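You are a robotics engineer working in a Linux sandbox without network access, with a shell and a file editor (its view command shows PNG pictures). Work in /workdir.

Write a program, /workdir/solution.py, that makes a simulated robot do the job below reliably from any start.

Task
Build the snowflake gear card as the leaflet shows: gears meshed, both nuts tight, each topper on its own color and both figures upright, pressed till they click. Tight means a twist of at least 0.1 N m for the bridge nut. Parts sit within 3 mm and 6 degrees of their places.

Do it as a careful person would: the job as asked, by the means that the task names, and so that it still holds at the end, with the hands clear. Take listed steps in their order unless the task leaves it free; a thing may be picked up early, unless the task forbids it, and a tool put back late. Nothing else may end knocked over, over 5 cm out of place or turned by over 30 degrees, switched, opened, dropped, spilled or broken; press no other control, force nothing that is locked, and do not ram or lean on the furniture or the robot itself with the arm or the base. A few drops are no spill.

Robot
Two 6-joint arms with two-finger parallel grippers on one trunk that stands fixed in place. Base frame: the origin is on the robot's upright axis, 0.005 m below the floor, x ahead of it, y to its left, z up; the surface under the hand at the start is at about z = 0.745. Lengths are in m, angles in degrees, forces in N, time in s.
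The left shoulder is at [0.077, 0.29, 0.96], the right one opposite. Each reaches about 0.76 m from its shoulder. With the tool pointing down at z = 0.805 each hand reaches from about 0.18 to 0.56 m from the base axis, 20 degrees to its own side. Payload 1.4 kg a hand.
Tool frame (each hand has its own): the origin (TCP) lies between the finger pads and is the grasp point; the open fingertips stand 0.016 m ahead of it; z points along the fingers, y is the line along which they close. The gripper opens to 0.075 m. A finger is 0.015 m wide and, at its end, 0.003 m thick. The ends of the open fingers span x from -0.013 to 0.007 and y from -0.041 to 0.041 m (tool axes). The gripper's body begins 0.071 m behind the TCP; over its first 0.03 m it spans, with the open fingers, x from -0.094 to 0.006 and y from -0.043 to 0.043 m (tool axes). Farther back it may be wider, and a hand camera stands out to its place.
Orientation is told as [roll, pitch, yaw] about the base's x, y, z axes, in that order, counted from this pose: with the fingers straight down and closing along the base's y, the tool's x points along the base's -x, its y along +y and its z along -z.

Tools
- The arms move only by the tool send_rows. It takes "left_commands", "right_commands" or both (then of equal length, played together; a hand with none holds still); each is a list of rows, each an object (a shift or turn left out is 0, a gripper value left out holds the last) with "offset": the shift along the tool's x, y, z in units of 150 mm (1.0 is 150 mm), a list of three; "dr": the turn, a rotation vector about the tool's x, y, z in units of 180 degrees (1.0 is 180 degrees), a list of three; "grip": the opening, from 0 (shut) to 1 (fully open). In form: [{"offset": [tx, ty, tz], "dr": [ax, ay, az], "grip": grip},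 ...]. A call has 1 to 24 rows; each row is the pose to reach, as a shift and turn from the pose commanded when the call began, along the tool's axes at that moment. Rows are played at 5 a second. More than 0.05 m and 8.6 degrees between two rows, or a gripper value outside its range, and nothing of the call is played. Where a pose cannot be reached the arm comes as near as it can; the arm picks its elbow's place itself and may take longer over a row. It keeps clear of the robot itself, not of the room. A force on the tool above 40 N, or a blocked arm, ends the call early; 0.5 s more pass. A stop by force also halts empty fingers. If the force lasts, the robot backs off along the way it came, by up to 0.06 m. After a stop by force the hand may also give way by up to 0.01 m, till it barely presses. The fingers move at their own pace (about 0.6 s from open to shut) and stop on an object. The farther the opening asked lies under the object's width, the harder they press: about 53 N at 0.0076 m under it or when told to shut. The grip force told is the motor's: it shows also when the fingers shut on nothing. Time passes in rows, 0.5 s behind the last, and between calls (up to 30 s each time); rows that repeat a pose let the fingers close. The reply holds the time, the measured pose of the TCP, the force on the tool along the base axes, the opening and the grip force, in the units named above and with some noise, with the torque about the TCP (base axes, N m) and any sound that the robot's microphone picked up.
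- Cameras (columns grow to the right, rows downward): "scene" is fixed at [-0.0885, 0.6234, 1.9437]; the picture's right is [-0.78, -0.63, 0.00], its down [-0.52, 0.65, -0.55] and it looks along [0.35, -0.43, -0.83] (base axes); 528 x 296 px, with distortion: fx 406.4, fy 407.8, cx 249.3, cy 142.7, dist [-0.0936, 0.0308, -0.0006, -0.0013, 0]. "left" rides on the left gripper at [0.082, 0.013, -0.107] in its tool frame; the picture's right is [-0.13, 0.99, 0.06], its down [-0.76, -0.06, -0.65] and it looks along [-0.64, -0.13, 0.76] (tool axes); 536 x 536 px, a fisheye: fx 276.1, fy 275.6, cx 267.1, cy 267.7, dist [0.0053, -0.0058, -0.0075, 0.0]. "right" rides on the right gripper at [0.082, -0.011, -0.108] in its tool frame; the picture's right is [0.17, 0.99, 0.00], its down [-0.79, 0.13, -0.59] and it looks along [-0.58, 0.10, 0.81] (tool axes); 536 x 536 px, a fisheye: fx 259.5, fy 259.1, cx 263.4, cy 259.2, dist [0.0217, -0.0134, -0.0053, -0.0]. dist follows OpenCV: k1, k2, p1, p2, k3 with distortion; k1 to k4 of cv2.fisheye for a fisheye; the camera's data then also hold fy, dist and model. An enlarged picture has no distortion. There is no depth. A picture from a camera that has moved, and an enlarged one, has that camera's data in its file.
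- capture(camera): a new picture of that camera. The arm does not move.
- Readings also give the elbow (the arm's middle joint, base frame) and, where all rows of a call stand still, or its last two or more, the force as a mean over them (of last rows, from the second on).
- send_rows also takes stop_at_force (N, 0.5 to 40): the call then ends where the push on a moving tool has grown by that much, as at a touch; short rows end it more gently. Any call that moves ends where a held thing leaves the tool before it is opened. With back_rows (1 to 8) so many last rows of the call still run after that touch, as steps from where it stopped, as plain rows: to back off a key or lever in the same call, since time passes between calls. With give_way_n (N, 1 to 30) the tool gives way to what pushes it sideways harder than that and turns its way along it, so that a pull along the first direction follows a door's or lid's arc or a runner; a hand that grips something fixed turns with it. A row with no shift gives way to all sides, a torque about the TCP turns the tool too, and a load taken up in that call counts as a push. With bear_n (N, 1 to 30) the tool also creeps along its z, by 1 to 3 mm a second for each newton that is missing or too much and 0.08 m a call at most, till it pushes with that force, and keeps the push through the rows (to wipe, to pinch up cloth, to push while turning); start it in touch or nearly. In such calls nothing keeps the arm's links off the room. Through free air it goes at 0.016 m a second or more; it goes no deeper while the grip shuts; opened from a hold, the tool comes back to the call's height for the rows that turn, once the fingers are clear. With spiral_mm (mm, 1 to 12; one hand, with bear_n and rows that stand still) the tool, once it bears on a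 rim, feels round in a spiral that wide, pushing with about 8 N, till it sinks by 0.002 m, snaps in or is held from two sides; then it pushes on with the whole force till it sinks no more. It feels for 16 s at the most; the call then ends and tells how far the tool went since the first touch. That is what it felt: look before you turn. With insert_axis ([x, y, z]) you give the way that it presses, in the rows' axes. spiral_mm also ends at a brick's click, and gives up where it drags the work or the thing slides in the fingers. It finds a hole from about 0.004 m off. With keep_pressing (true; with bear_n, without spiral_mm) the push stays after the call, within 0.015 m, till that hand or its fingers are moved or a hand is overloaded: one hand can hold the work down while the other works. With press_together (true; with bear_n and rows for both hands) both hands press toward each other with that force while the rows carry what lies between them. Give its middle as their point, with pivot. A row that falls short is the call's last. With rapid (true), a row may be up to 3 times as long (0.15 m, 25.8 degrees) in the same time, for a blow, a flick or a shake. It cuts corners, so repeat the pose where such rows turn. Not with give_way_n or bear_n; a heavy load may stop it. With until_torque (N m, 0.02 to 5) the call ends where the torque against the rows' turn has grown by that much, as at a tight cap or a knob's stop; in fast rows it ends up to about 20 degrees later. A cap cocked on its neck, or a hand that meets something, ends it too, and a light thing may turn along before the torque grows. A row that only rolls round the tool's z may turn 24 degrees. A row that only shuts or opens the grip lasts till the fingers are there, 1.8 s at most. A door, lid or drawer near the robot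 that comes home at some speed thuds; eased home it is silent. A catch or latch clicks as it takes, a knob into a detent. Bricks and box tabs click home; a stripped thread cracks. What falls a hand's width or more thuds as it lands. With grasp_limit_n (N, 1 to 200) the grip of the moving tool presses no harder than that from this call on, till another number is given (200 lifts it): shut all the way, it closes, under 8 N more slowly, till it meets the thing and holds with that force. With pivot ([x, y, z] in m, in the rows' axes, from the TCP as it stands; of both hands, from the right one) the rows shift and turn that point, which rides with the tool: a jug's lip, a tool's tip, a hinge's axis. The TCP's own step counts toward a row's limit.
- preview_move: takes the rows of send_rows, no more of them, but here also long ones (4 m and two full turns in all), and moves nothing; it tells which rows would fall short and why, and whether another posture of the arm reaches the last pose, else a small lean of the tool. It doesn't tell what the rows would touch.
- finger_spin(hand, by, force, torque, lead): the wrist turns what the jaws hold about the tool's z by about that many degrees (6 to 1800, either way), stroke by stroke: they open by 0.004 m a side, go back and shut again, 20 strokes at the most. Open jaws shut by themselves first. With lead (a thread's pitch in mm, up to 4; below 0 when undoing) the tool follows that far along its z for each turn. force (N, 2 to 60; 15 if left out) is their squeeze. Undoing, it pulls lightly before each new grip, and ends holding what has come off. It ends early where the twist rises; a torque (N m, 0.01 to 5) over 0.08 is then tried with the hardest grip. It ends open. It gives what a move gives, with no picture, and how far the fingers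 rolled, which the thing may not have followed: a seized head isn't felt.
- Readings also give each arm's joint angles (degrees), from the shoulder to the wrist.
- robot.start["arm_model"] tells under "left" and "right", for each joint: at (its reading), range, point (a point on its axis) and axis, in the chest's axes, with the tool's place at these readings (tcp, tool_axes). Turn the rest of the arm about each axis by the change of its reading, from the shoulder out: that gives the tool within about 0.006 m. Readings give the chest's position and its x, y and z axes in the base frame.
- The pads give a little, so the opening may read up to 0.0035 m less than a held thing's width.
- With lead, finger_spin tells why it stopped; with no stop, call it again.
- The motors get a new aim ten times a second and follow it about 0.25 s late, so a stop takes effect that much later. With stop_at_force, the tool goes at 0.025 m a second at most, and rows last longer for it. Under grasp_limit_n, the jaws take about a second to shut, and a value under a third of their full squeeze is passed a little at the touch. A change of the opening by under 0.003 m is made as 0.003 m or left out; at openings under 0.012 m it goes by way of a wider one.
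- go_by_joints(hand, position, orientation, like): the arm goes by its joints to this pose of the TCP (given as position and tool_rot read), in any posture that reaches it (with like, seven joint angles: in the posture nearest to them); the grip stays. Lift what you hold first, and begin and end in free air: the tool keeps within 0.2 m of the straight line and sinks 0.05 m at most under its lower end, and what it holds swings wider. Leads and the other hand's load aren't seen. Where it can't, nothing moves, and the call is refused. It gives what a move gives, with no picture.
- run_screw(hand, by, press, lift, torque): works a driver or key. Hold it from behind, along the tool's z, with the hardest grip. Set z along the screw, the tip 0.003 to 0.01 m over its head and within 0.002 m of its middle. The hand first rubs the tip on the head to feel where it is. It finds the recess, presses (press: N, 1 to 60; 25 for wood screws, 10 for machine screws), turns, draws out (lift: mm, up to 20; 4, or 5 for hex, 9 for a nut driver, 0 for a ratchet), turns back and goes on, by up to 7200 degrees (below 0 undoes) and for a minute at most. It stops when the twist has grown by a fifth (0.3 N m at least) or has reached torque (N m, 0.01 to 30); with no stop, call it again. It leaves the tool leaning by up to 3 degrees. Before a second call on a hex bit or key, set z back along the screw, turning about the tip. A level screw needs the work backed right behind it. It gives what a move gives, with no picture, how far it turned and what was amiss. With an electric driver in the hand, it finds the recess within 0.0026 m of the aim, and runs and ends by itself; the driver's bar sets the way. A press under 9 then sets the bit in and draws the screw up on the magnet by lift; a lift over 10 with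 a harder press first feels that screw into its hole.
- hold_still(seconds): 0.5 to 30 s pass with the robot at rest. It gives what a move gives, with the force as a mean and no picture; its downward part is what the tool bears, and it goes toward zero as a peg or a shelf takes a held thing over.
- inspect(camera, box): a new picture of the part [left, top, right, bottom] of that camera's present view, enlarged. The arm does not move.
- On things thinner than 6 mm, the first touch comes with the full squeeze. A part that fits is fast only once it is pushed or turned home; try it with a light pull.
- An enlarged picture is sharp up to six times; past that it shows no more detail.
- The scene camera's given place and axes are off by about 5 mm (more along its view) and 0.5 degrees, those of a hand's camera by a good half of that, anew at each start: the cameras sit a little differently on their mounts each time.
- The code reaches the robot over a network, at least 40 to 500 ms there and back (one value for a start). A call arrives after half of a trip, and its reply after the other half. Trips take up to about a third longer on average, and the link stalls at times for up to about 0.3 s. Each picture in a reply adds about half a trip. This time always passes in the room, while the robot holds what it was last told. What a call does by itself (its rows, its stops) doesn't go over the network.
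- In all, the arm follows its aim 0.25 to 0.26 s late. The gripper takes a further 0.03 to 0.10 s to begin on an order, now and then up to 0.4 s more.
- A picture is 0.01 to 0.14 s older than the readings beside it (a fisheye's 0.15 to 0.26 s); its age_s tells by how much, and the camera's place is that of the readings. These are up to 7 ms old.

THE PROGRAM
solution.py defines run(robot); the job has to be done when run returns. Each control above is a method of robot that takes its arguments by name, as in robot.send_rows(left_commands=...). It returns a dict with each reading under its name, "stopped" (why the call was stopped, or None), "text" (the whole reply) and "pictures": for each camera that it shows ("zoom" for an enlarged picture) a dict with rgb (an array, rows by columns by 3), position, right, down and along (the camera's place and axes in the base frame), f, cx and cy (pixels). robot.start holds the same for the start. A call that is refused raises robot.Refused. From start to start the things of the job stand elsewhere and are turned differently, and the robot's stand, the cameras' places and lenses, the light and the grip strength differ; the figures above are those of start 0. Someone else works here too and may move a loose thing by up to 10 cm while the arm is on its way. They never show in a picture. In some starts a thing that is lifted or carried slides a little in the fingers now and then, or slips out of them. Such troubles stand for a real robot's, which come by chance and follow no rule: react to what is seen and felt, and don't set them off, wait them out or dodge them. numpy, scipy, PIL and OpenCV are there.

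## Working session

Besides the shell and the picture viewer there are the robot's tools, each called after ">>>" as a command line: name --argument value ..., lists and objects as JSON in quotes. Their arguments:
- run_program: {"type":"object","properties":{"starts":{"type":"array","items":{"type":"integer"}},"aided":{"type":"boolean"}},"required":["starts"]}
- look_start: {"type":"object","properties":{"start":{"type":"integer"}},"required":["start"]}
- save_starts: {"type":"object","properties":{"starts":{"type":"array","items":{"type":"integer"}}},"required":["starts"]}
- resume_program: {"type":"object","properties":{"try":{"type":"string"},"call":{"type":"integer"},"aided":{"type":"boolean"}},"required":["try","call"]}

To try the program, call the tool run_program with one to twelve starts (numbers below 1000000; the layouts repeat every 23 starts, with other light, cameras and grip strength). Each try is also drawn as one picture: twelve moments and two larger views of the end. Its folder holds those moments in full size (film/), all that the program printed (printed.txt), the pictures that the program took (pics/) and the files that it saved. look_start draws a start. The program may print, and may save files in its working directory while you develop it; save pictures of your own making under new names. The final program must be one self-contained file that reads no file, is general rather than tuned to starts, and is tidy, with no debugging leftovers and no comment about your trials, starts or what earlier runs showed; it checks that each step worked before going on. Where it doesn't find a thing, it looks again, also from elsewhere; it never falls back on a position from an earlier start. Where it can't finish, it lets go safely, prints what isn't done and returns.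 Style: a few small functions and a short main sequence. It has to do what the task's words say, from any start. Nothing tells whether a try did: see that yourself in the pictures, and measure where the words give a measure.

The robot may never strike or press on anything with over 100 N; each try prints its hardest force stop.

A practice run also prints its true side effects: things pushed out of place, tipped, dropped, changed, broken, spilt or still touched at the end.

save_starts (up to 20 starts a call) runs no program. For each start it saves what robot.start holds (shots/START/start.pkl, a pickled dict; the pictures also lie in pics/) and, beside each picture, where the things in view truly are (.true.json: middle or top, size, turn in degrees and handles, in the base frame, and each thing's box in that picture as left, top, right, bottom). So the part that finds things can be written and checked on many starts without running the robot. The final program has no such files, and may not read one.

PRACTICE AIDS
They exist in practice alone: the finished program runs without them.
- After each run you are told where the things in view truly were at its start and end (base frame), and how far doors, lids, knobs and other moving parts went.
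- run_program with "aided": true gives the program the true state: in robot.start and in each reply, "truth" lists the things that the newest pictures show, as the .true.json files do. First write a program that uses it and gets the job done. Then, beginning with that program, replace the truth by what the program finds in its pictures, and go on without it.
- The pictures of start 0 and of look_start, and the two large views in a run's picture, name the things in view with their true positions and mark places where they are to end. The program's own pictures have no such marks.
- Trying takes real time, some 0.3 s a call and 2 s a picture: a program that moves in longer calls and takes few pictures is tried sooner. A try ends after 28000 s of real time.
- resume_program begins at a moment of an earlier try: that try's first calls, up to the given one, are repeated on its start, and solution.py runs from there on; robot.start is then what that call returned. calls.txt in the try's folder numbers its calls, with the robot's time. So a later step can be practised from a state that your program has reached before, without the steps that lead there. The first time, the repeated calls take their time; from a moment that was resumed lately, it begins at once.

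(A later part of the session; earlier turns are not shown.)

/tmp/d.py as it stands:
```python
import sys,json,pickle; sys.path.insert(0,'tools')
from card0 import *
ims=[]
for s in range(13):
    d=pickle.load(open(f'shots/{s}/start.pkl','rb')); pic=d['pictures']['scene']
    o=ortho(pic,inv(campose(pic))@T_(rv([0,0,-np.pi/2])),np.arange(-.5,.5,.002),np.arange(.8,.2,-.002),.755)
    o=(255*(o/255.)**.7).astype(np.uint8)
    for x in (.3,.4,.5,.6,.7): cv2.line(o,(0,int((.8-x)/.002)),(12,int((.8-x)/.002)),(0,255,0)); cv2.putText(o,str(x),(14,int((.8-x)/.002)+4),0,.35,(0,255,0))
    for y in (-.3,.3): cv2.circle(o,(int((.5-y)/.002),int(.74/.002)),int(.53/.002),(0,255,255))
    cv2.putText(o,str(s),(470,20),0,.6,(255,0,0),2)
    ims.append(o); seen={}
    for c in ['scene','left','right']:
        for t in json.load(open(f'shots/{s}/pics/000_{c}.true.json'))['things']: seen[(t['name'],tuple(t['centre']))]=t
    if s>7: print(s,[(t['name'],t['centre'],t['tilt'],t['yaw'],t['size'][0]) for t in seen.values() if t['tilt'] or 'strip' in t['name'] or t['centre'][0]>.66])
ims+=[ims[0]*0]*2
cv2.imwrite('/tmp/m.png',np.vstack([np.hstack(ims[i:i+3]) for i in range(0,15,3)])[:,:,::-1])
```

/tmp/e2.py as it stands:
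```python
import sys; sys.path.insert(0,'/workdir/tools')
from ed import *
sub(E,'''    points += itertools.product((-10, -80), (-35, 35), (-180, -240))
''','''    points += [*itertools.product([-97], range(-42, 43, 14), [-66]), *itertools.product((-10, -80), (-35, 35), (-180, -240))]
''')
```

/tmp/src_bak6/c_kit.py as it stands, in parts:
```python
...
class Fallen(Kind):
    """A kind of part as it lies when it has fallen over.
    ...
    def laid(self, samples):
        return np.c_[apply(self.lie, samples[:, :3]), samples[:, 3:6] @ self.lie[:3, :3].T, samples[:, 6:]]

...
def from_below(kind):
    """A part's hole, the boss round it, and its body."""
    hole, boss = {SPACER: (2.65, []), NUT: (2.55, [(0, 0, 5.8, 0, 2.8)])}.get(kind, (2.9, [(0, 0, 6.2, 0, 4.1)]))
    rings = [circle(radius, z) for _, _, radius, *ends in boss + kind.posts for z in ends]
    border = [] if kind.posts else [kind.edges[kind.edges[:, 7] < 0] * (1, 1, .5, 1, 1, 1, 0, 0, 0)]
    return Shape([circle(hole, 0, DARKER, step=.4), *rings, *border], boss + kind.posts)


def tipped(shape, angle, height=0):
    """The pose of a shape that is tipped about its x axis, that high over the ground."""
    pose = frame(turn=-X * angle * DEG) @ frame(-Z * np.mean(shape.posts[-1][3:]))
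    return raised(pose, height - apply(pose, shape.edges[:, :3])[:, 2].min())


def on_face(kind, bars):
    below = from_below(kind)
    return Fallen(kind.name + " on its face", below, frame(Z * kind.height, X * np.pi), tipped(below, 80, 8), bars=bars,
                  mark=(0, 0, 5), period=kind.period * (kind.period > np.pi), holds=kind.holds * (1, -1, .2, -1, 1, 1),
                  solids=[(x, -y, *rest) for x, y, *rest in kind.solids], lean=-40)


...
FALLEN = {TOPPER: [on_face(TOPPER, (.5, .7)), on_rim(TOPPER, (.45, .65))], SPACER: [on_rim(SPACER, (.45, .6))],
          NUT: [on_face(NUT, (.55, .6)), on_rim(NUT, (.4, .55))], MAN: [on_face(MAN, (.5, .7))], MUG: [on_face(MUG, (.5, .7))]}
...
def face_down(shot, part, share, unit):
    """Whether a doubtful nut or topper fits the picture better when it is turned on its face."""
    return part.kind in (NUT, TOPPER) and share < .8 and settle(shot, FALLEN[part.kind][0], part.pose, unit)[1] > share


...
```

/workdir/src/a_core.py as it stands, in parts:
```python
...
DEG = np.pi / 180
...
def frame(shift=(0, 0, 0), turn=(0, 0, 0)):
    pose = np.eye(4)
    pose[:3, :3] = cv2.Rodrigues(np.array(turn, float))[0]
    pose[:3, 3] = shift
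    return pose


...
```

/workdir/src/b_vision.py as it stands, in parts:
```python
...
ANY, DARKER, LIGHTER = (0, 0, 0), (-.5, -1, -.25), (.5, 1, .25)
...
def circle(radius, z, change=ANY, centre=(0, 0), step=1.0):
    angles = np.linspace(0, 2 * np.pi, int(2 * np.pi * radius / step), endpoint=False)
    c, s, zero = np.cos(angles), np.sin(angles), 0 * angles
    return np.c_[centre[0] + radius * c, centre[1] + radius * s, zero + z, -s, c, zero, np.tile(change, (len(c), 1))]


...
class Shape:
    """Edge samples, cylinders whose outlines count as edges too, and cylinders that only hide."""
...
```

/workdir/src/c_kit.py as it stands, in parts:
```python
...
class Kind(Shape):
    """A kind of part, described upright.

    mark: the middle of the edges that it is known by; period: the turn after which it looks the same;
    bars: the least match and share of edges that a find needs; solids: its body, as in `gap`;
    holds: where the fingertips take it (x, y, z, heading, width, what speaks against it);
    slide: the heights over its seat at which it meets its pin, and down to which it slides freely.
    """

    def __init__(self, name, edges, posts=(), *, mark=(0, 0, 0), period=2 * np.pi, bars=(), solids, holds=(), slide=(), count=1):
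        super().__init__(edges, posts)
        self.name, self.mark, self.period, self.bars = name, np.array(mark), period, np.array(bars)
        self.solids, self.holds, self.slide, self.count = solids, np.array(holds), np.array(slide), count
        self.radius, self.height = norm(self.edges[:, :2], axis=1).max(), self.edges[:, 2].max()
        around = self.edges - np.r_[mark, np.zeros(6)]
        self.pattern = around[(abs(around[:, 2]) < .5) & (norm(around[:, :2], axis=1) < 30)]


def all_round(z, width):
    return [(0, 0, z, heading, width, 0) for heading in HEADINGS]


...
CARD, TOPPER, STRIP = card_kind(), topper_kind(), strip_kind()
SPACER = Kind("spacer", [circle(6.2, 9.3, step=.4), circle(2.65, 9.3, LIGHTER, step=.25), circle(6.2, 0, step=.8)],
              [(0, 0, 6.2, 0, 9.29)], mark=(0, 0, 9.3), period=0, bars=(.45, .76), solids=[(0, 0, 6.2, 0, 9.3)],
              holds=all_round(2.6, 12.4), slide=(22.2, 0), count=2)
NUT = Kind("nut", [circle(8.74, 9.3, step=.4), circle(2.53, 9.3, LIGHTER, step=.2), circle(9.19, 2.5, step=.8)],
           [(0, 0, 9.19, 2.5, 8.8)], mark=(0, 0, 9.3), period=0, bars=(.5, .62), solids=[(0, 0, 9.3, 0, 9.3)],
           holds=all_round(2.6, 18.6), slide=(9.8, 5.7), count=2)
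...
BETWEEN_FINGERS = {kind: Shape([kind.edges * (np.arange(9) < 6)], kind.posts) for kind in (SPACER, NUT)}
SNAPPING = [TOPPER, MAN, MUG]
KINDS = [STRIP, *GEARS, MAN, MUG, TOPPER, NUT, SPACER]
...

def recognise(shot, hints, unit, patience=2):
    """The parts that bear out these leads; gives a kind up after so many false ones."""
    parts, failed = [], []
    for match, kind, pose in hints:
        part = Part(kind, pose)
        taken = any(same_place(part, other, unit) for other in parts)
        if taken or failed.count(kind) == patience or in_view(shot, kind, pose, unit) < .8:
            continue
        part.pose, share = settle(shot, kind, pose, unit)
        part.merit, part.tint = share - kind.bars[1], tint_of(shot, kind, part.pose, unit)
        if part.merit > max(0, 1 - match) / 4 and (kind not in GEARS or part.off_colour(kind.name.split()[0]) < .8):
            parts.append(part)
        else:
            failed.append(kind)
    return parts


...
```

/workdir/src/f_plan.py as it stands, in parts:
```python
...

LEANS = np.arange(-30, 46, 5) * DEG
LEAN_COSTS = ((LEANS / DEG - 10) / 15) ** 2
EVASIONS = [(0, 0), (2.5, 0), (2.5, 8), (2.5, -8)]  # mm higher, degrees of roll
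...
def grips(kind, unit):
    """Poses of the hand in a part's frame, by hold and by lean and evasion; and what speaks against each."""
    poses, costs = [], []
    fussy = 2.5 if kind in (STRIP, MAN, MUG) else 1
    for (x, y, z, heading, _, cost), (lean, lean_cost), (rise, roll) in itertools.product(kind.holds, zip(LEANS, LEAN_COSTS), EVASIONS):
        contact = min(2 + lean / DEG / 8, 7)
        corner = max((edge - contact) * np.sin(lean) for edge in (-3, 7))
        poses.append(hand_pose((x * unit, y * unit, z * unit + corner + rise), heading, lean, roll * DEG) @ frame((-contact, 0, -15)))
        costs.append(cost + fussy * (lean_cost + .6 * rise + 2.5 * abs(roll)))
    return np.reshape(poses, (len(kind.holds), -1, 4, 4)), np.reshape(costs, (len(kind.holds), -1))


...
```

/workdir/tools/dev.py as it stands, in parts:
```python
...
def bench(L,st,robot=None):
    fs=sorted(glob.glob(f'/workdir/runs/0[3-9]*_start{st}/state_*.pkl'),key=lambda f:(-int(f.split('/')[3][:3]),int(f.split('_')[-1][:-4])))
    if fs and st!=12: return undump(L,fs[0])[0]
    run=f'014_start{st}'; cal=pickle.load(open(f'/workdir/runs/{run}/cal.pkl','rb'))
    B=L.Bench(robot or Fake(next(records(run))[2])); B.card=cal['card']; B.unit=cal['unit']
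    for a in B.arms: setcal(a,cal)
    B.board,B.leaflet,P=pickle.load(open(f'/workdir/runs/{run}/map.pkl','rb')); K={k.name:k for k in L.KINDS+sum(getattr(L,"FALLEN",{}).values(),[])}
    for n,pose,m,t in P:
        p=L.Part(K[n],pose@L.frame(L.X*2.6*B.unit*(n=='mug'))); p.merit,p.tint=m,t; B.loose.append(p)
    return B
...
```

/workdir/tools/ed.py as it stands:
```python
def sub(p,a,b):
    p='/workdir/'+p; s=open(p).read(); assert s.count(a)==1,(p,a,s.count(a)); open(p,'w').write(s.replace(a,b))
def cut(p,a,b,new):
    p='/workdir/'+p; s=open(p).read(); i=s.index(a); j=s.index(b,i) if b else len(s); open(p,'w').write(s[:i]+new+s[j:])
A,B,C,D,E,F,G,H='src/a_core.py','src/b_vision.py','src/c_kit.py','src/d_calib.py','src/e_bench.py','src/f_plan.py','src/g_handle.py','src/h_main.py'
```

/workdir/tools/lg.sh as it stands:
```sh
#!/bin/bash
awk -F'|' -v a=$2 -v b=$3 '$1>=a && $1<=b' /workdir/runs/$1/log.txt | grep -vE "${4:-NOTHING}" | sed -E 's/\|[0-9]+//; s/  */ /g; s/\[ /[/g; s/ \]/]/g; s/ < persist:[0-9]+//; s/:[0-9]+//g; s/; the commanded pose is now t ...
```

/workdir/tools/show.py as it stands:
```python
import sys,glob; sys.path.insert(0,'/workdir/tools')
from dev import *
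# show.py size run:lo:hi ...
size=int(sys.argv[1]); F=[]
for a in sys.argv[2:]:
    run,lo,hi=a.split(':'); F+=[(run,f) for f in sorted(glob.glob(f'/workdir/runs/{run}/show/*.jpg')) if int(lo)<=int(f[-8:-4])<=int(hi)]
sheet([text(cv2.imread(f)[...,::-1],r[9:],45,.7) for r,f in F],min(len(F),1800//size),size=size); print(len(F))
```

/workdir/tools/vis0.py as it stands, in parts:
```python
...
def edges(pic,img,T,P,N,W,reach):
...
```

View /tmp/m.png

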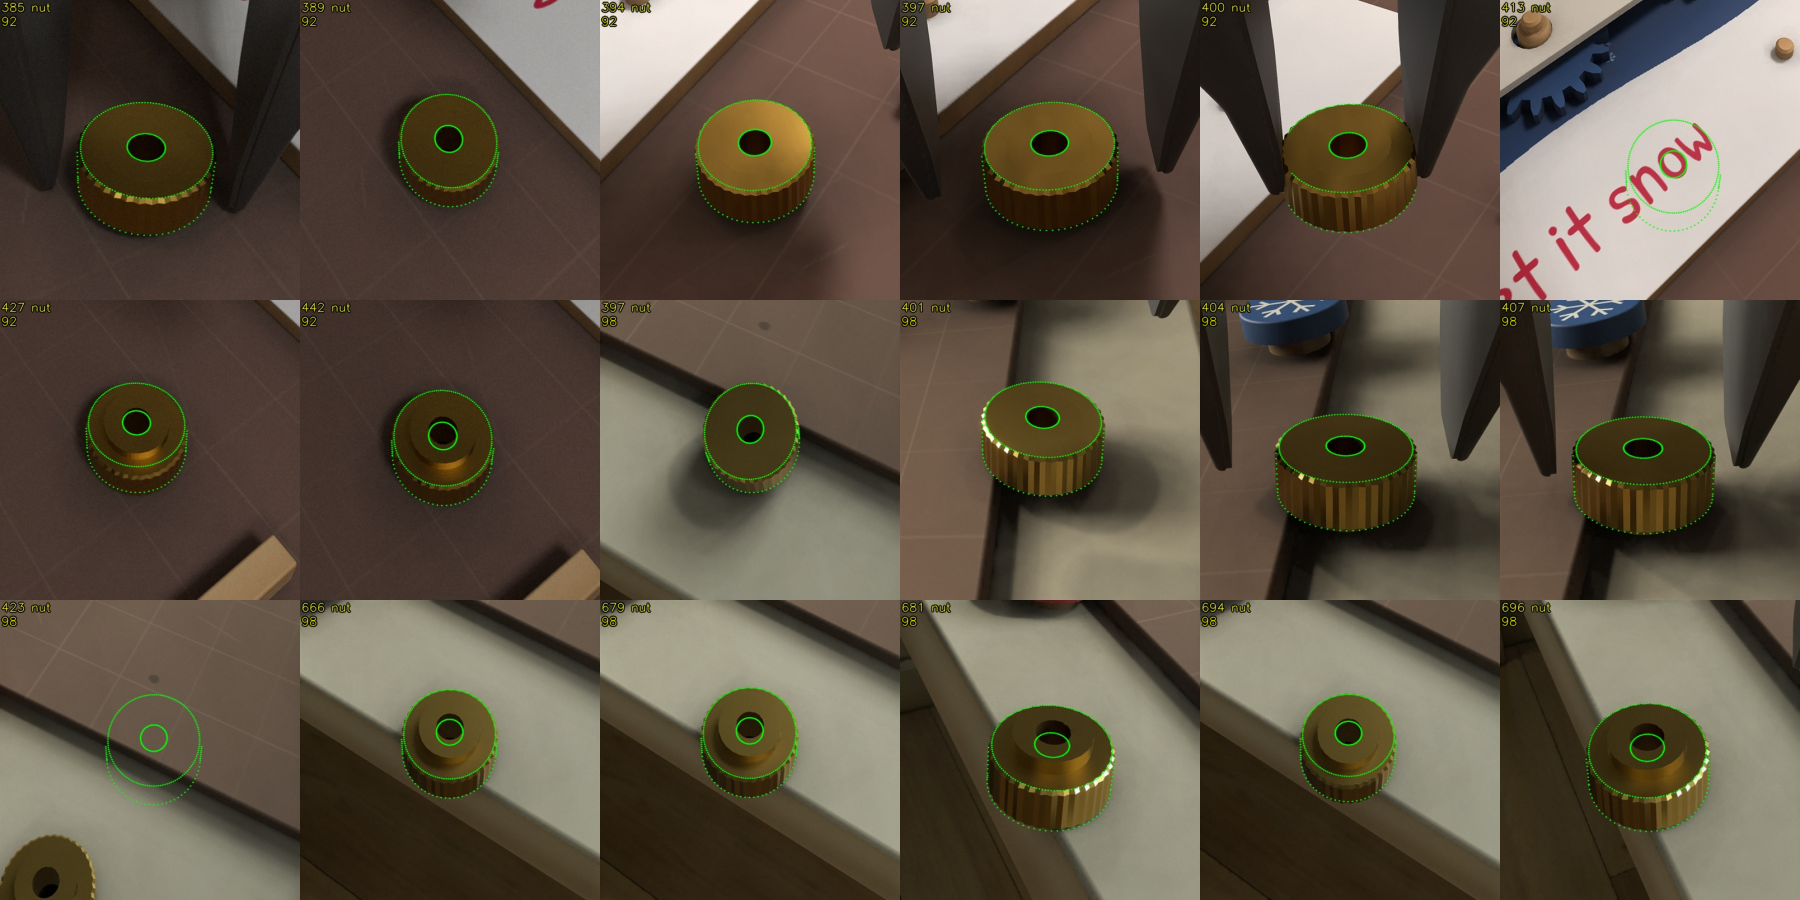

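```bash
cd /workdir; for a in "038_start97 495 521" "038_start98 396 411" "033_start23 486 496" "033_start3 376 386" "035_start37 754 765" "033_start25 147 157"; do echo "# $a"; W=110 tools/lg.sh $a "stops so far|card |TROUBLE|WAY" | tail -n 12 | grep -E "PICK|gripped|seen|TEXT|track" | tail -6; done; echo; tools/lg.sh 038_start95 848 900 "stops so far|card "; tools/lg.sh 038_start102 716 730 "stops so far|card ";  tools/lg.sh 038_start102 790 817 "stops so far|card "; tools/lg.sh 038_start102 849 870 "stops so far|card "
```

```text
# 038_start97 495 521
501 track 0.75 6 [0.18 0.42 -0.04] [-0.33 -0.41 0.] tilt 0.5
502 gripped 21.9 of 23.4 [-0.73 -0.96 -1.09]
504 track 0.76 6 [-0.15 0.67 -0.45] [0.38 -0.7 0.] tilt 1.1
504 seen [60.99 -218.36 11.01] [1.26 0.25 90.74]
505 TEXT stopped in row 9 (right hand): the held thing left the tool
518 track 0.21 6 [0.01 -2.2 0.14] [0.77 -0.23 0.] tilt 0.0
# 038_start98 396 411
397 PICK nut None 4.5 left lean 25 roll 0 [344.63 -192.26 755.31]
401 track 0.76 8 [0.01 -5.73 1.72] [-0.76 0.06 -0.04] tilt 9.7
404 track 0.71 8 [-0.14 0.07 0.41] [0.11 0.26 -0.03] tilt 9.5
407 track 0.75 8 [0.38 0.28 -0.1] [0.1 -0.03 0.01] tilt 9.5
408 gripped 24.6 of 25.8 [0.03 -1.47 -0.24]
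409 TEXT stopped in row 6 (left hand): the held thing left the tool
# 033_start23 486 496
487 PICK nut None 1.2 right lean 15 roll 0 [376.34 -253.51 754.87]
489 track 0.79 3 [0.43 1.18 -0.07] [0.76 0.16 -0.] tilt 0.2
492 gripped 24.0 of 25.4 [0.68 0.54 -1.18]
494 track 0.83 3 [0.75 0.87 0.13] [0.59 -0.02 -0.] tilt 0.5
494 seen [174.52 -128.56 7.38] [0.2 0.5 91.97]
495 TEXT stopped in row 9 (right hand): the held thing left the tool
# 033_start3 376 386
378 track 0.81 3 [-0.26 -4.71 -0.55] [-0.77 -0.29 0.] tilt 0.6
382 gripped 23.6 of 25.1 [1.01 -0.42 0.04]
384 track 0.84 3 [1.02 -1. -0.86] [-0.18 -0.07 0.] tilt 0.5
384 seen [199.04 -156.06 5.67] [-0.58 -0.1 60.79]
385 TEXT stopped in row 8 (left hand): the held thing left the tool
# 035_start37 754 765
757 track 0.63 7 [-19.07 3.72 28.59] [-1.48 25.8 0.01] tilt 0.2
757 PICK nut None 4.3 left lean 15 roll 0 [458.81 267.78 771.23]
759 track 0.75 6 [0.34 0.6 1.29] [0.39 -0.42 -0.] tilt 0.7
762 track 0.74 8 [-0.21 0.32 -1.39] [-0.19 -0. -0.04] tilt 0.6
763 gripped 21.4 of 23.1 [-0.38 0.06 0.28]
764 TEXT stopped in row 6 (left hand): the held thing left the tool
# 033_start25 147 157
147 track 0.96 3 [0.3 0.71 -0.59] [-0.13 0.09 0.03] tilt 0.1
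151 track 0.94 3 [1.51 -0.4 -1.52] [-0.33 -0. -0.01] tilt 0.1
151 PICK yellow gear None 4.4 left lean 35 roll 0 [420.62 292.82 756.85]
153 track 0.98 3 [0.94 -0.35 -0.44] [0.01 -0.12 0.17] tilt 0.2
156 TEXT stopped in row 3 (left hand): the held thing left the tool

848 at [-0.21 0.69 1.47] -0.02
849 TEXT heard: snap
849 press 8 True
850 ON after 0 False
852 track 0.87 6 [-0.34 -0.22 0.5] [0.12 0.42 0.01] tilt 0.2
853 FREE True [0. -0. 0.] [-0. 0. 0.]
854 === STEP 17 green topper cpu 115
856 track 0.90 6 [-0.17 0.45 1.39] [-0.7 -0.34 -0.3] tilt 0.5
856 WAY topper 10.0 inf
856 PICK topper green 10.0 right lean 45 roll 0 [682.79 -94.83 749.11]
858 track 0.86 6 [-0.25 0.81 -0.93] [-0.01 -0.15 -0.05] tilt 0.4
860 lower 17 [-0.69 -0.09 0.31] bias [0. 0. 0.]
861 track 0.15 6 [-2.92 -1.28 0.75] [0.68 2.58 -1.12] tilt 2.9
861 TROUBLE 0 straddle < take < fetch < fit_part the part has moved
874 track 0.87 10 [-0.87 3.86 5.45] [0.15 -0.19 0.76] tilt 0.1
874 WAY topper 10.2 inf
874 PICK topper green 10.2 right lean 45 roll 0 [681.68 -90.15 753.63]
876 track 0.85 8 [0.41 -2.9 -6.07] [-0.19 0.28 -0.67] tilt 0.5
878 lower 17 [-2.89 -0.04 -3.25] bias [0. 0. 0.]
879 track 0.09 6 [-10.03 -4.81 2.18] [0.34 -0.95 1.23] tilt 0.6
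879 TROUBLE 1 straddle < take < fetch < fit_part the part has moved
892 track 0.86 6 [0.77 -1.51 1.01] [0.15 -0.26 -0.06] tilt 0.2
892 WAY topper 10.6 inf
892 PICK topper green 10.6 right lean 45 roll 0 [682.86 -94.56 748.57]
894 track 0.87 8 [-2.7 -0.41 -3.45] [-0.2 0.83 0.22] tilt 1.0
896 lower 17 [0.04 -0.56 1.23] bias [0. 0. 0.]
897 track 0.09 6 [3.81 1.55 -0.92] [0.08 -1.3 -0.16] tilt 0.4
897 TROUBLE 2 straddle < take < fetch < fit_part the part has moved
716 track 0.86 6 [-0.58 -0.09 0.11] [0. 0.43 0.06] tilt 0.3
717 FREE True [0. -0. 0.] [0. 0. -0.]
718 === STEP 14 pink topper cpu 84
720 track 0.76 6 [1.28 1.27 6.79] [6.04 -22.05 7.08] tilt 35.9
720 WAY topper 2.7 inf
720 PICK topper pink 2.7 right lean 25 roll 0 [350.15 -150.88 752.12]
723 track 0.86 6 [0.73 0.78 1.02] [-0.43 -3.38 -0.7] tilt 39.2
725 lower 17 [-1.31 -0.48 2.72] bias [0. 0. 0.]
726 track 0.83 6 [0.67 0.04 -1.07] [-0.14 0.01 -0.05] tilt 39.1
727 TEXT stopped in row 1 (right hand): the force on the tool passed its limit at 42 N (the readings are from after the stop)
729 TROUBLE 0 play < grip < straddle < take < fetch < fit_part stopped in row 1 (right hand): the force on the tool passed its limit at 42 N (the read
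790 === STEP 16 yellow topper cpu 90
795 track 0.88 6 [-0.44 0.2 1.15] [-0.21 0.29 -0.15] tilt 0.1
795 WAY topper 6.6 inf
795 PICK topper yellow 6.6 left lean 45 roll 0 [660.48 64.56 749.41]
797 track 0.85 6 [-0.99 -0.32 -0.89] [0.09 0.18 0.07] tilt 0.3
799 lower 17 [-0.61 0.11 1.22] bias [0. 0. 0.]
800 track 0.10 6 [0.19 -0.64 0.14] [-0.16 -0.2 -2.56] tilt 0.0
800 TROUBLE 0 straddle < take < fetch < fit_part the part has moved
811 track 0.88 6 [1.05 0.53 1.26] [-0.11 -0.17 -0.06] tilt 0.1
811 WAY topper 7.5 inf
811 PICK topper yellow 7.5 left lean 45 roll 0 [660.54 64.77 749.79]
813 track 0.86 6 [-0.99 -0.31 -1.17] [0.13 0.12 0.12] tilt 0.2
815 lower 17 [-1.68 -0.48 -0.06] bias [0. 0. 0.]
816 track 0.08 6 [-0.23 0.83 0.06] [-0.16 -0.18 -1.51] tilt 0.0
816 TROUBLE 1 straddle < take < fetch < fit_part the part has moved
859 track 0.88 6 [0.74 0.27 0.58] [-0.03 0. -0.02] tilt 0.1
859 WAY topper 9.9 inf
859 PICK topper yellow 9.9 left lean 45 roll 0 [660.28 64.42 748.85]
861 track 0.90 6 [-0.61 -0.33 -0.36] [0.02 -0.03 -0.01] tilt 0.1
863 lower 17 [-0.33 1.27 0.57] bias [0. 0. 0.]
864 track 0.87 6 [0.91 -0.52 0.73] [-0.06 -0.03 0.06] tilt 0.0
865 gripped 24.6 of 26.3 [0.06 1.17 0.24]
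867 track 0.51 6 [-0.48 1.71 -0.23] [-0.14 -0.07 2.45] tilt 0.1
867 seen [-67.31 90.61 1.36] [-0.31 0.17 73.45]
867 carry 1.0
870 track 0.82 6 [1.45 -0.63 -0.31] [0.06 -0.19 -1.65] tilt 0.6
870 seen [-1.56 2.76 26.47] [0.26 -0.57 -1.56]
```

```bash
cd /workdir; python tools/show.py 300 038_start95:850:915 038_start102:716:730 038_start102:790:817 038_start92:230:252
```

```text
27
```

View /tmp/m.png

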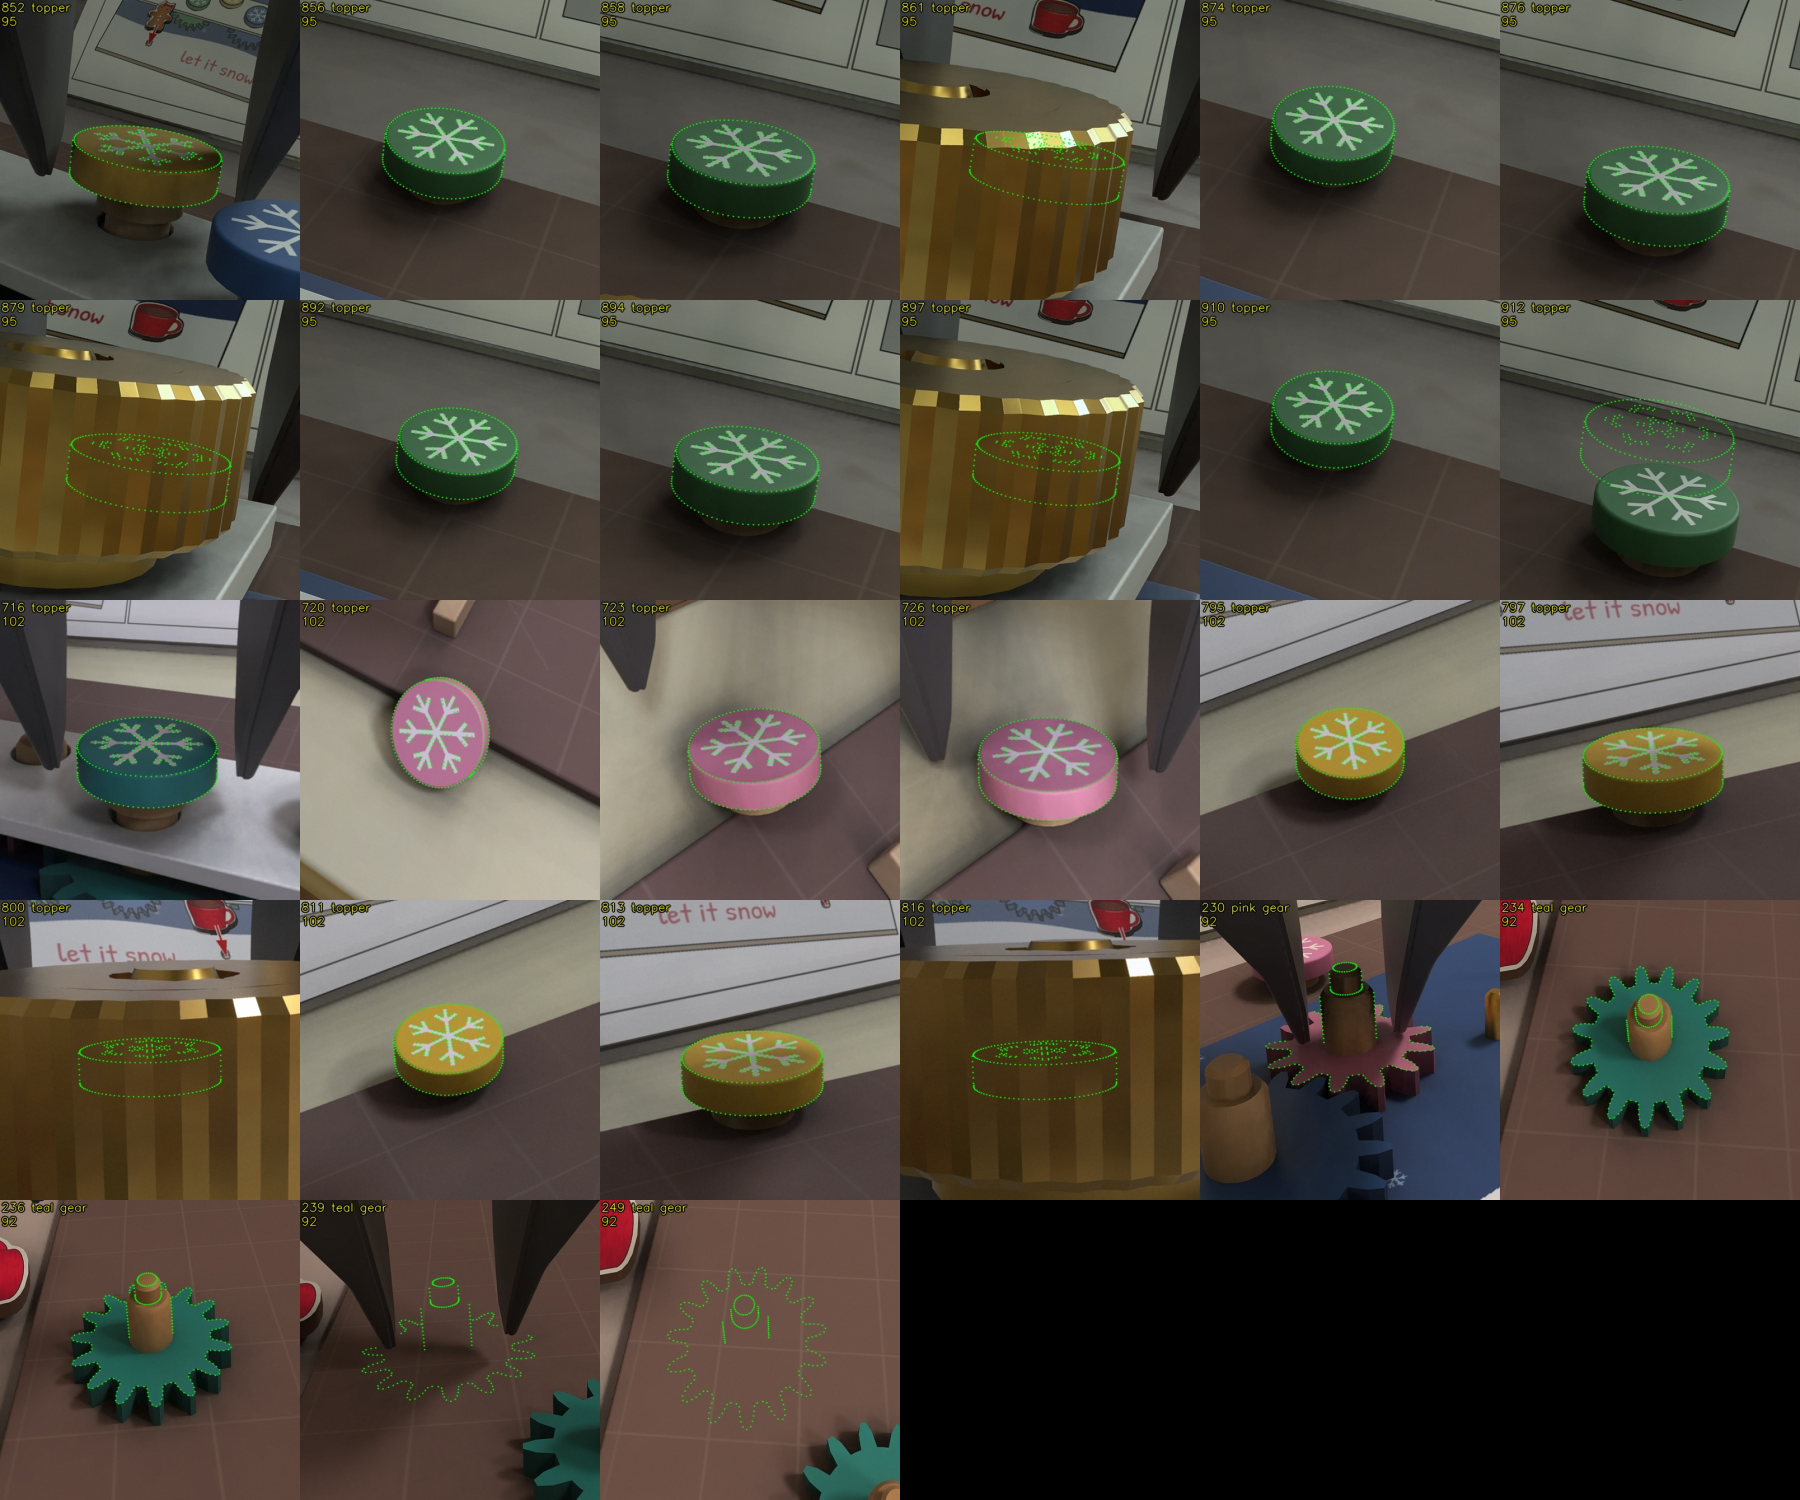

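```bash
cd /workdir; W=130; export W; tools/lg.sh 038_start93 344 355 "stops so far|card "; echo; tools/lg.sh 038_start98 340 347; tools/lg.sh 038_start98 372 395; echo; W=260 tools/lg.sh 038_start103 322 333 "stops so far|card "; W=200 tools/lg.sh 038_start103 342 390 "stops so far|card |track|lower|seen"; python tools/show.py 400 038_start93:353:354 038_start98:343:346 038_start98:378:380 038_start103:329:330
```

```text
345 track 0.92 8 [0.35 3.04 1.74] [1.78 -0.24 -0.27] tilt 13.8
347 lower 16 [-0.97 -0.53 2.94] bias [0. 0. 0.]
348 track 0.91 8 [0.64 0.32 0.18] [-1.77 -0. 0.07] tilt 15.5
350 lower 6 [-0.44 -2.83 3.09] bias [0.56 0.51 -1.76]
351 track 0.91 8 [0.36 -0.44 -0.53] [1.26 -0.04 -0.26] tilt 14.3
353 lower 7 [1.39 3.27 2.88] bias [1. 1.78 -3.56]
354 track 0.95 6 [0.59 0.78 0.53] [13.77 0.04 -0.2] tilt 0.7
354 TROUBLE 0 straddle < take < fetch < fit_part the part has moved

340 lower 17 [-1.16 -0.1 -1.23] bias [0. 0. 0.]
341 track 0.67 8 [0.09 -0.73 0.88] [-0.03 -0.2 -0.05] tilt 0.5
342 gripped 44.1 of 45.1 [-1.01 0.65 -1.88]
344 track 0.65 8 [-0.81 -0.05 0.31] [0.29 0.02 0.37] tilt 0.4
344 seen [-4.83 -173.76 22.9] [0.66 -0.08 9.04]
344 carry 9.8
346 card 0.57 3 [0.32 1.4 3.28] tilt 1.2
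346 TROUBLE 0 find_card < fetch < fit_part the card is not to be seen
347 carry 83.2
373 card 0.99 1 [-0.14 0.82 -0.67] tilt 0.4
374 track 0.62 8 [0.13 -0.06 0.02] [0.07 0.02 0.03] tilt 0.4
374 seen [-3.15 1.59 36.86] [-0.45 0.38 0.41]
376 card 0.99 1 [0.13 -0.43 -0.2] tilt 0.3
377 track 0.62 8 [0.01 0.19 -0.05] [-0.15 0.08 0.01] tilt 0.5
377 seen [-1.42 0.3 22.18] [0.07 0.27 0.03]
378 at [-0.43 0.55 0.72] 0.02
378 ON after 0 False
380 track 0.54 8 [0. -0.35 1.38] [-0.04 -1.1 -0.02] tilt 0.9
380 FREE False [-0.43 0.55 0.72] [-0.13 0.16 0.15]
381 TROUBLE 1 fit_part the part does not sit right
390 card 0.98 1 [-0.03 -0.63 1.35] tilt 0.1
392 card 0.88 3 [-0.82 0.86 -1.38] tilt 0.7
393 track 0.86 8 [0. 0.04 1.78] [-0.62 -1.13 0.14] tilt 1.0
393 === STEP 9 left nut cpu 75

322 track 0.90 6 [-0.26 0.51 -0.04] [-0.58 0.24 0.] tilt 0.1
323 FREE True [0.04 0.27 0.09] [-0.33 0.22 0.13]
324 === STEP 8 bridge strip cpu 65
327 track 0.92 6 [0. 0.94 0.06] [-0. -0.33 -0.03] tilt 0.0
327 WAY strip inf 57.4
327 PICK strip None 45.8 right lean -20 roll 0 [219.9 -36.57 766.42]
329 track 0.94 6 [-1.02 0.25 2.06] [0.03 0.03 0.03] tilt 0.0
330 TEXT right hand out of reach, approached as far as the arm can: row 1 (row 1: the arm would meet the robot's body; short by 0.01 m and 1.0 degrees)
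332 TROUBLE 0 play < follow < glide < straddle < take < relay < clear_the_way < fit_part out of reach
345 WAY strip inf 82.6
349 PICK mug None 1.6 left lean 10 roll 0 [299.11 127.05 756.18]
355 gripped 34.5 of 36.4 [-1.47 1.05 -2.05]
357 carry 0.4
368 WAY strip inf 63.3
368 PICK strip None 50.6 right lean -20 roll 0 [220.02 -36.27 767.04]
371 TEXT right hand out of reach, approached as far as the arm can: row 3 (row 3: the arm would meet the robot's body; short by 0.005 m and 0.0 degrees)
373 TROUBLE 1 play < follow < glide < straddle < take < relay < clear_the_way < fit_part out of reach
386 WAY strip inf 85.7
386 PICK strip None 73.3 left lean 30 roll -8 [219.84 -36.14 766.49]
4
```

View /tmp/m.png

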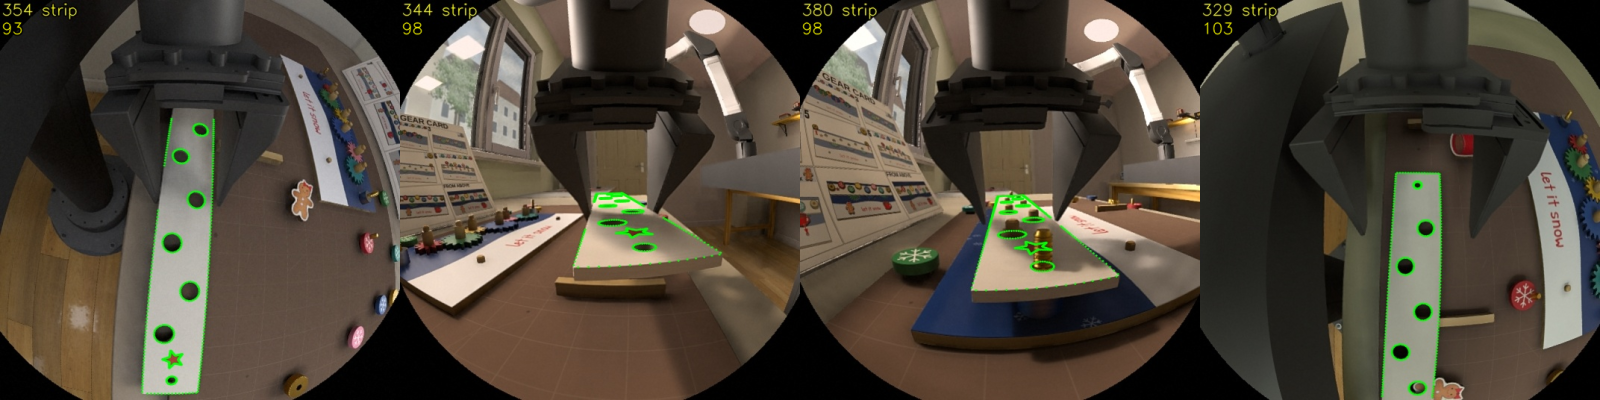

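```bash
cd /workdir; cp -r src /tmp/src_bak7; cp /tmp/src_bak6/* src/; python /tmp/e2.py; cat > /tmp/e3.py <<'E'
import sys; sys.path.insert(0,'/workdir/tools')
from ed import *
sub(F,'LEANS = np.arange(-45, 46, 5) * DEG','LEANS = np.arange(-30, 46, 5) * DEG')
sub(F,'''lean, (rise, roll) in itertools.product(kind.holds, LEANS, EVASIONS):
        contact, lean_cost = min(2 + lean / DEG / 8, 7), ((lean / DEG - kind.lean) / 15) ** 2''','''(lean, lean_cost), (rise, roll) in itertools.product(kind.holds, zip(LEANS, LEAN_COSTS), EVASIONS):
        contact = min(2 + lean / DEG / 8, 7)''')
sub(C,''' slides freely;
    lean: the hand's lean, in degrees, at which it is best seen and held.''',' slides freely.')
sub(C,', count=1, lean=10):',', count=1):')
sub(C,'self.count, self.lean = solids, np.array(holds), np.array(slide), count, lean','self.count, self.lies = solids, np.array(holds), np.array(slide), count, [self]')
cut(C,'    lie: the pose in which its shape','    def laid','''    lie: the pose in which its shape from below then is; righted: a pose from which it settles upright or on its rim.
    """

    def __init__(self, kind, how, below, lie, righted, **traits):
        self.below, self.lie, self.righted = below, lie, righted @ inv(lie)
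        super().__init__(f"{kind.name} {how}", [self.laid(below.edges)], slide=[0], **traits)
        self.pattern, self.lies = self.edges[:, :3] - self.mark, kind.lies
        kind.lies.append(self)

''')
cut(C,'def from_below','def tipped','''def from_below(kind):
    """A round part's hole, the boss round it, and its body."""
    hole, boss = {SPACER: (2.65, []), NUT: (2.55, [(0, 0, 5.8, 0, 2.8)]), TOPPER: (2.9, [(0, 0, 6.2, 0, 4.1)])}[kind]
    rings = [circle(radius, z) for _, _, radius, *ends in boss + kind.posts for z in ends]
    return Shape([circle(hole, 0, DARKER, step=.4), *rings], boss + kind.posts)


''')
cut(C,'def on_face','GEARS = ','''def on_face(kind, bars):
    below = from_below(kind)
    return Fallen(kind, "on its face", below, frame(Z * kind.height, X * np.pi), tipped(below, 100, 2), bars=bars,
                  mark=(0, 0, 5), period=0, solids=kind.solids, holds=all_round(.8, 2 * kind.radius))


def on_rim(kind, bars):
    below, radius = from_below(kind), kind.radius
    whole = Shape([np.vstack([below.edges, kind.edges[kind.edges[:, 6:].any(1)][::2]]) * (np.arange(9) < 6)], below.posts)
    return Fallen(kind, "on its rim", whole, tipped(below, 90), tipped(below, 25, 2), bars=bars, mark=(0, 0, 1.3 * radius),
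                  period=np.pi * len(below.posts), solids=[(0, 0, 0, 0, 2 * radius, radius, kind.height / 2)],
                  holds=[(0, 0, radius - 3, heading, 2 * radius, 0) for heading in (np.pi / 2, -np.pi / 2)])


''')
cut(C,'FALLEN = {','SNAPPING','''FALLEN = [on_face(NUT, (.55, .6)), on_rim(NUT, (.4, .55)), on_face(TOPPER, (.5, .7)), on_rim(TOPPER, (.45, .65)),
          on_rim(SPACER, (.45, .6))]
''')
cut(C,'def face_down','def recognise','')
sub(C,' or miscoloured or face_down(shot, part, share, unit):',' or miscoloured:')
sub(F,'if part and isinstance(part.kind, Fallen) else 0','if part and part.kind in FALLEN else 0')
sub(F,'or isinstance(part.kind, Fallen) else','or part.kind in FALLEN else')
E
python /tmp/e3.py; sed -i 's/L.KINDS+sum(getattr(L,"FALLEN",{}).values(),\[\])/L.KINDS+getattr(L,"FALLEN",[])/g' tools/dev.py; cat tools/fs.py /tmp/f12.py
```

```text
from dev import *
def fshots(L,want=lambda d:True):
    Bs={}
    for d in pickle.load(open('/tmp/fshots.pkl','rb')):
        if not want(d): continue
        key=(d['run'],d['state'])
        if key not in Bs: Bs={key:undump(L,'/workdir/runs/%s/state_%d.pkl'%key)[0]}
        B=Bs[key]; s=object.__new__(L.Shot); s.__dict__.update(d['d']); s.rgb=cv2.imdecode(np.frombuffer(d['rgb'],np.uint8),1); s.arm=next(a for a in B.arms if a.name==d['arm'])
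        P=s.pose; ray=P[:3,:3]@np.r_[(np.array(s.rgb.shape[1::-1])/2-s.centre)/s.focal,1]
        yield d,B,s,P[:3,3]+ray*(B.card[2,3]+2-P[2,3])/ray[2]
import sys; sys.path.insert(0,'/workdir/tools')
from fs import *
L=load(); K={k.name:k for k in L.KINDS}; F=pickle.load(open('/tmp/fallen.pkl','rb')); ims=[]
def crop(s,k,p,u,t):
    T=L.inv(s.pose)@p; c=L.apply(T,k.mark*u*.8); sc=s.focal[0]/c[2]; z=max(1,round(7/sc)); im=draw(L,s,k,T,u,s=z); h=int(22*sc*z)
    return text(cv2.resize(cv2.getRectSubPix(im,(2*h,2*h),tuple(map(float,s.project(c)*z)))[::-1,::-1],(220,220)),t)
fp=[]
for d,B,s,pt in fshots(L,lambda d:(d['run'][9:],d['span']) in(('40',753),('43',604))):
    k=L.FALLEN[K[d['kind']]][-1]; T=[np.array(t['centre'])*1000 for r,ns,t in F if r==d['run'] and kindname(t['name'])==d['kind']][0]
    if d['kind']=='spacer' and d['n']<480: fp+=[(p.merit,crop(s,k,p.pose,B.unit,'F %.2f'%p.merit)) for p in B.suspects(s,pt,[k])]
    if not s.shows(L.apply(L.inv(s.pose),T+15*np.array([L.X,-L.X,L.Y,-L.Y]))).all(): continue
    H=sorted([h for a in(-50,50) for b in(-50,50) for h in L.leads(s,[k],L.frame(pt+(a,b,8)),70,B.unit)],key=lambda h:-h[0]); h=[(i,m,p) for i,(m,_,p) in enumerate(H) if L.norm(p[:2,3]-T[:2])<9]
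    if not h: print(d['n'],'none'); continue
    fits=[(i,m*k.bars[0],*L.settle(s,k,p,B.unit)) for i,m,p in h]; i,m,p,sh=max(fits,key=lambda f:f[3]); ims.append(crop(s,k,p,B.unit,'%d #%d %.2f %.2f'%(d['n'],i,m,sh)))
sheet(ims[:24]+[i for _,i in sorted(fp,key=lambda f:-f[0])[:8]],8)
```

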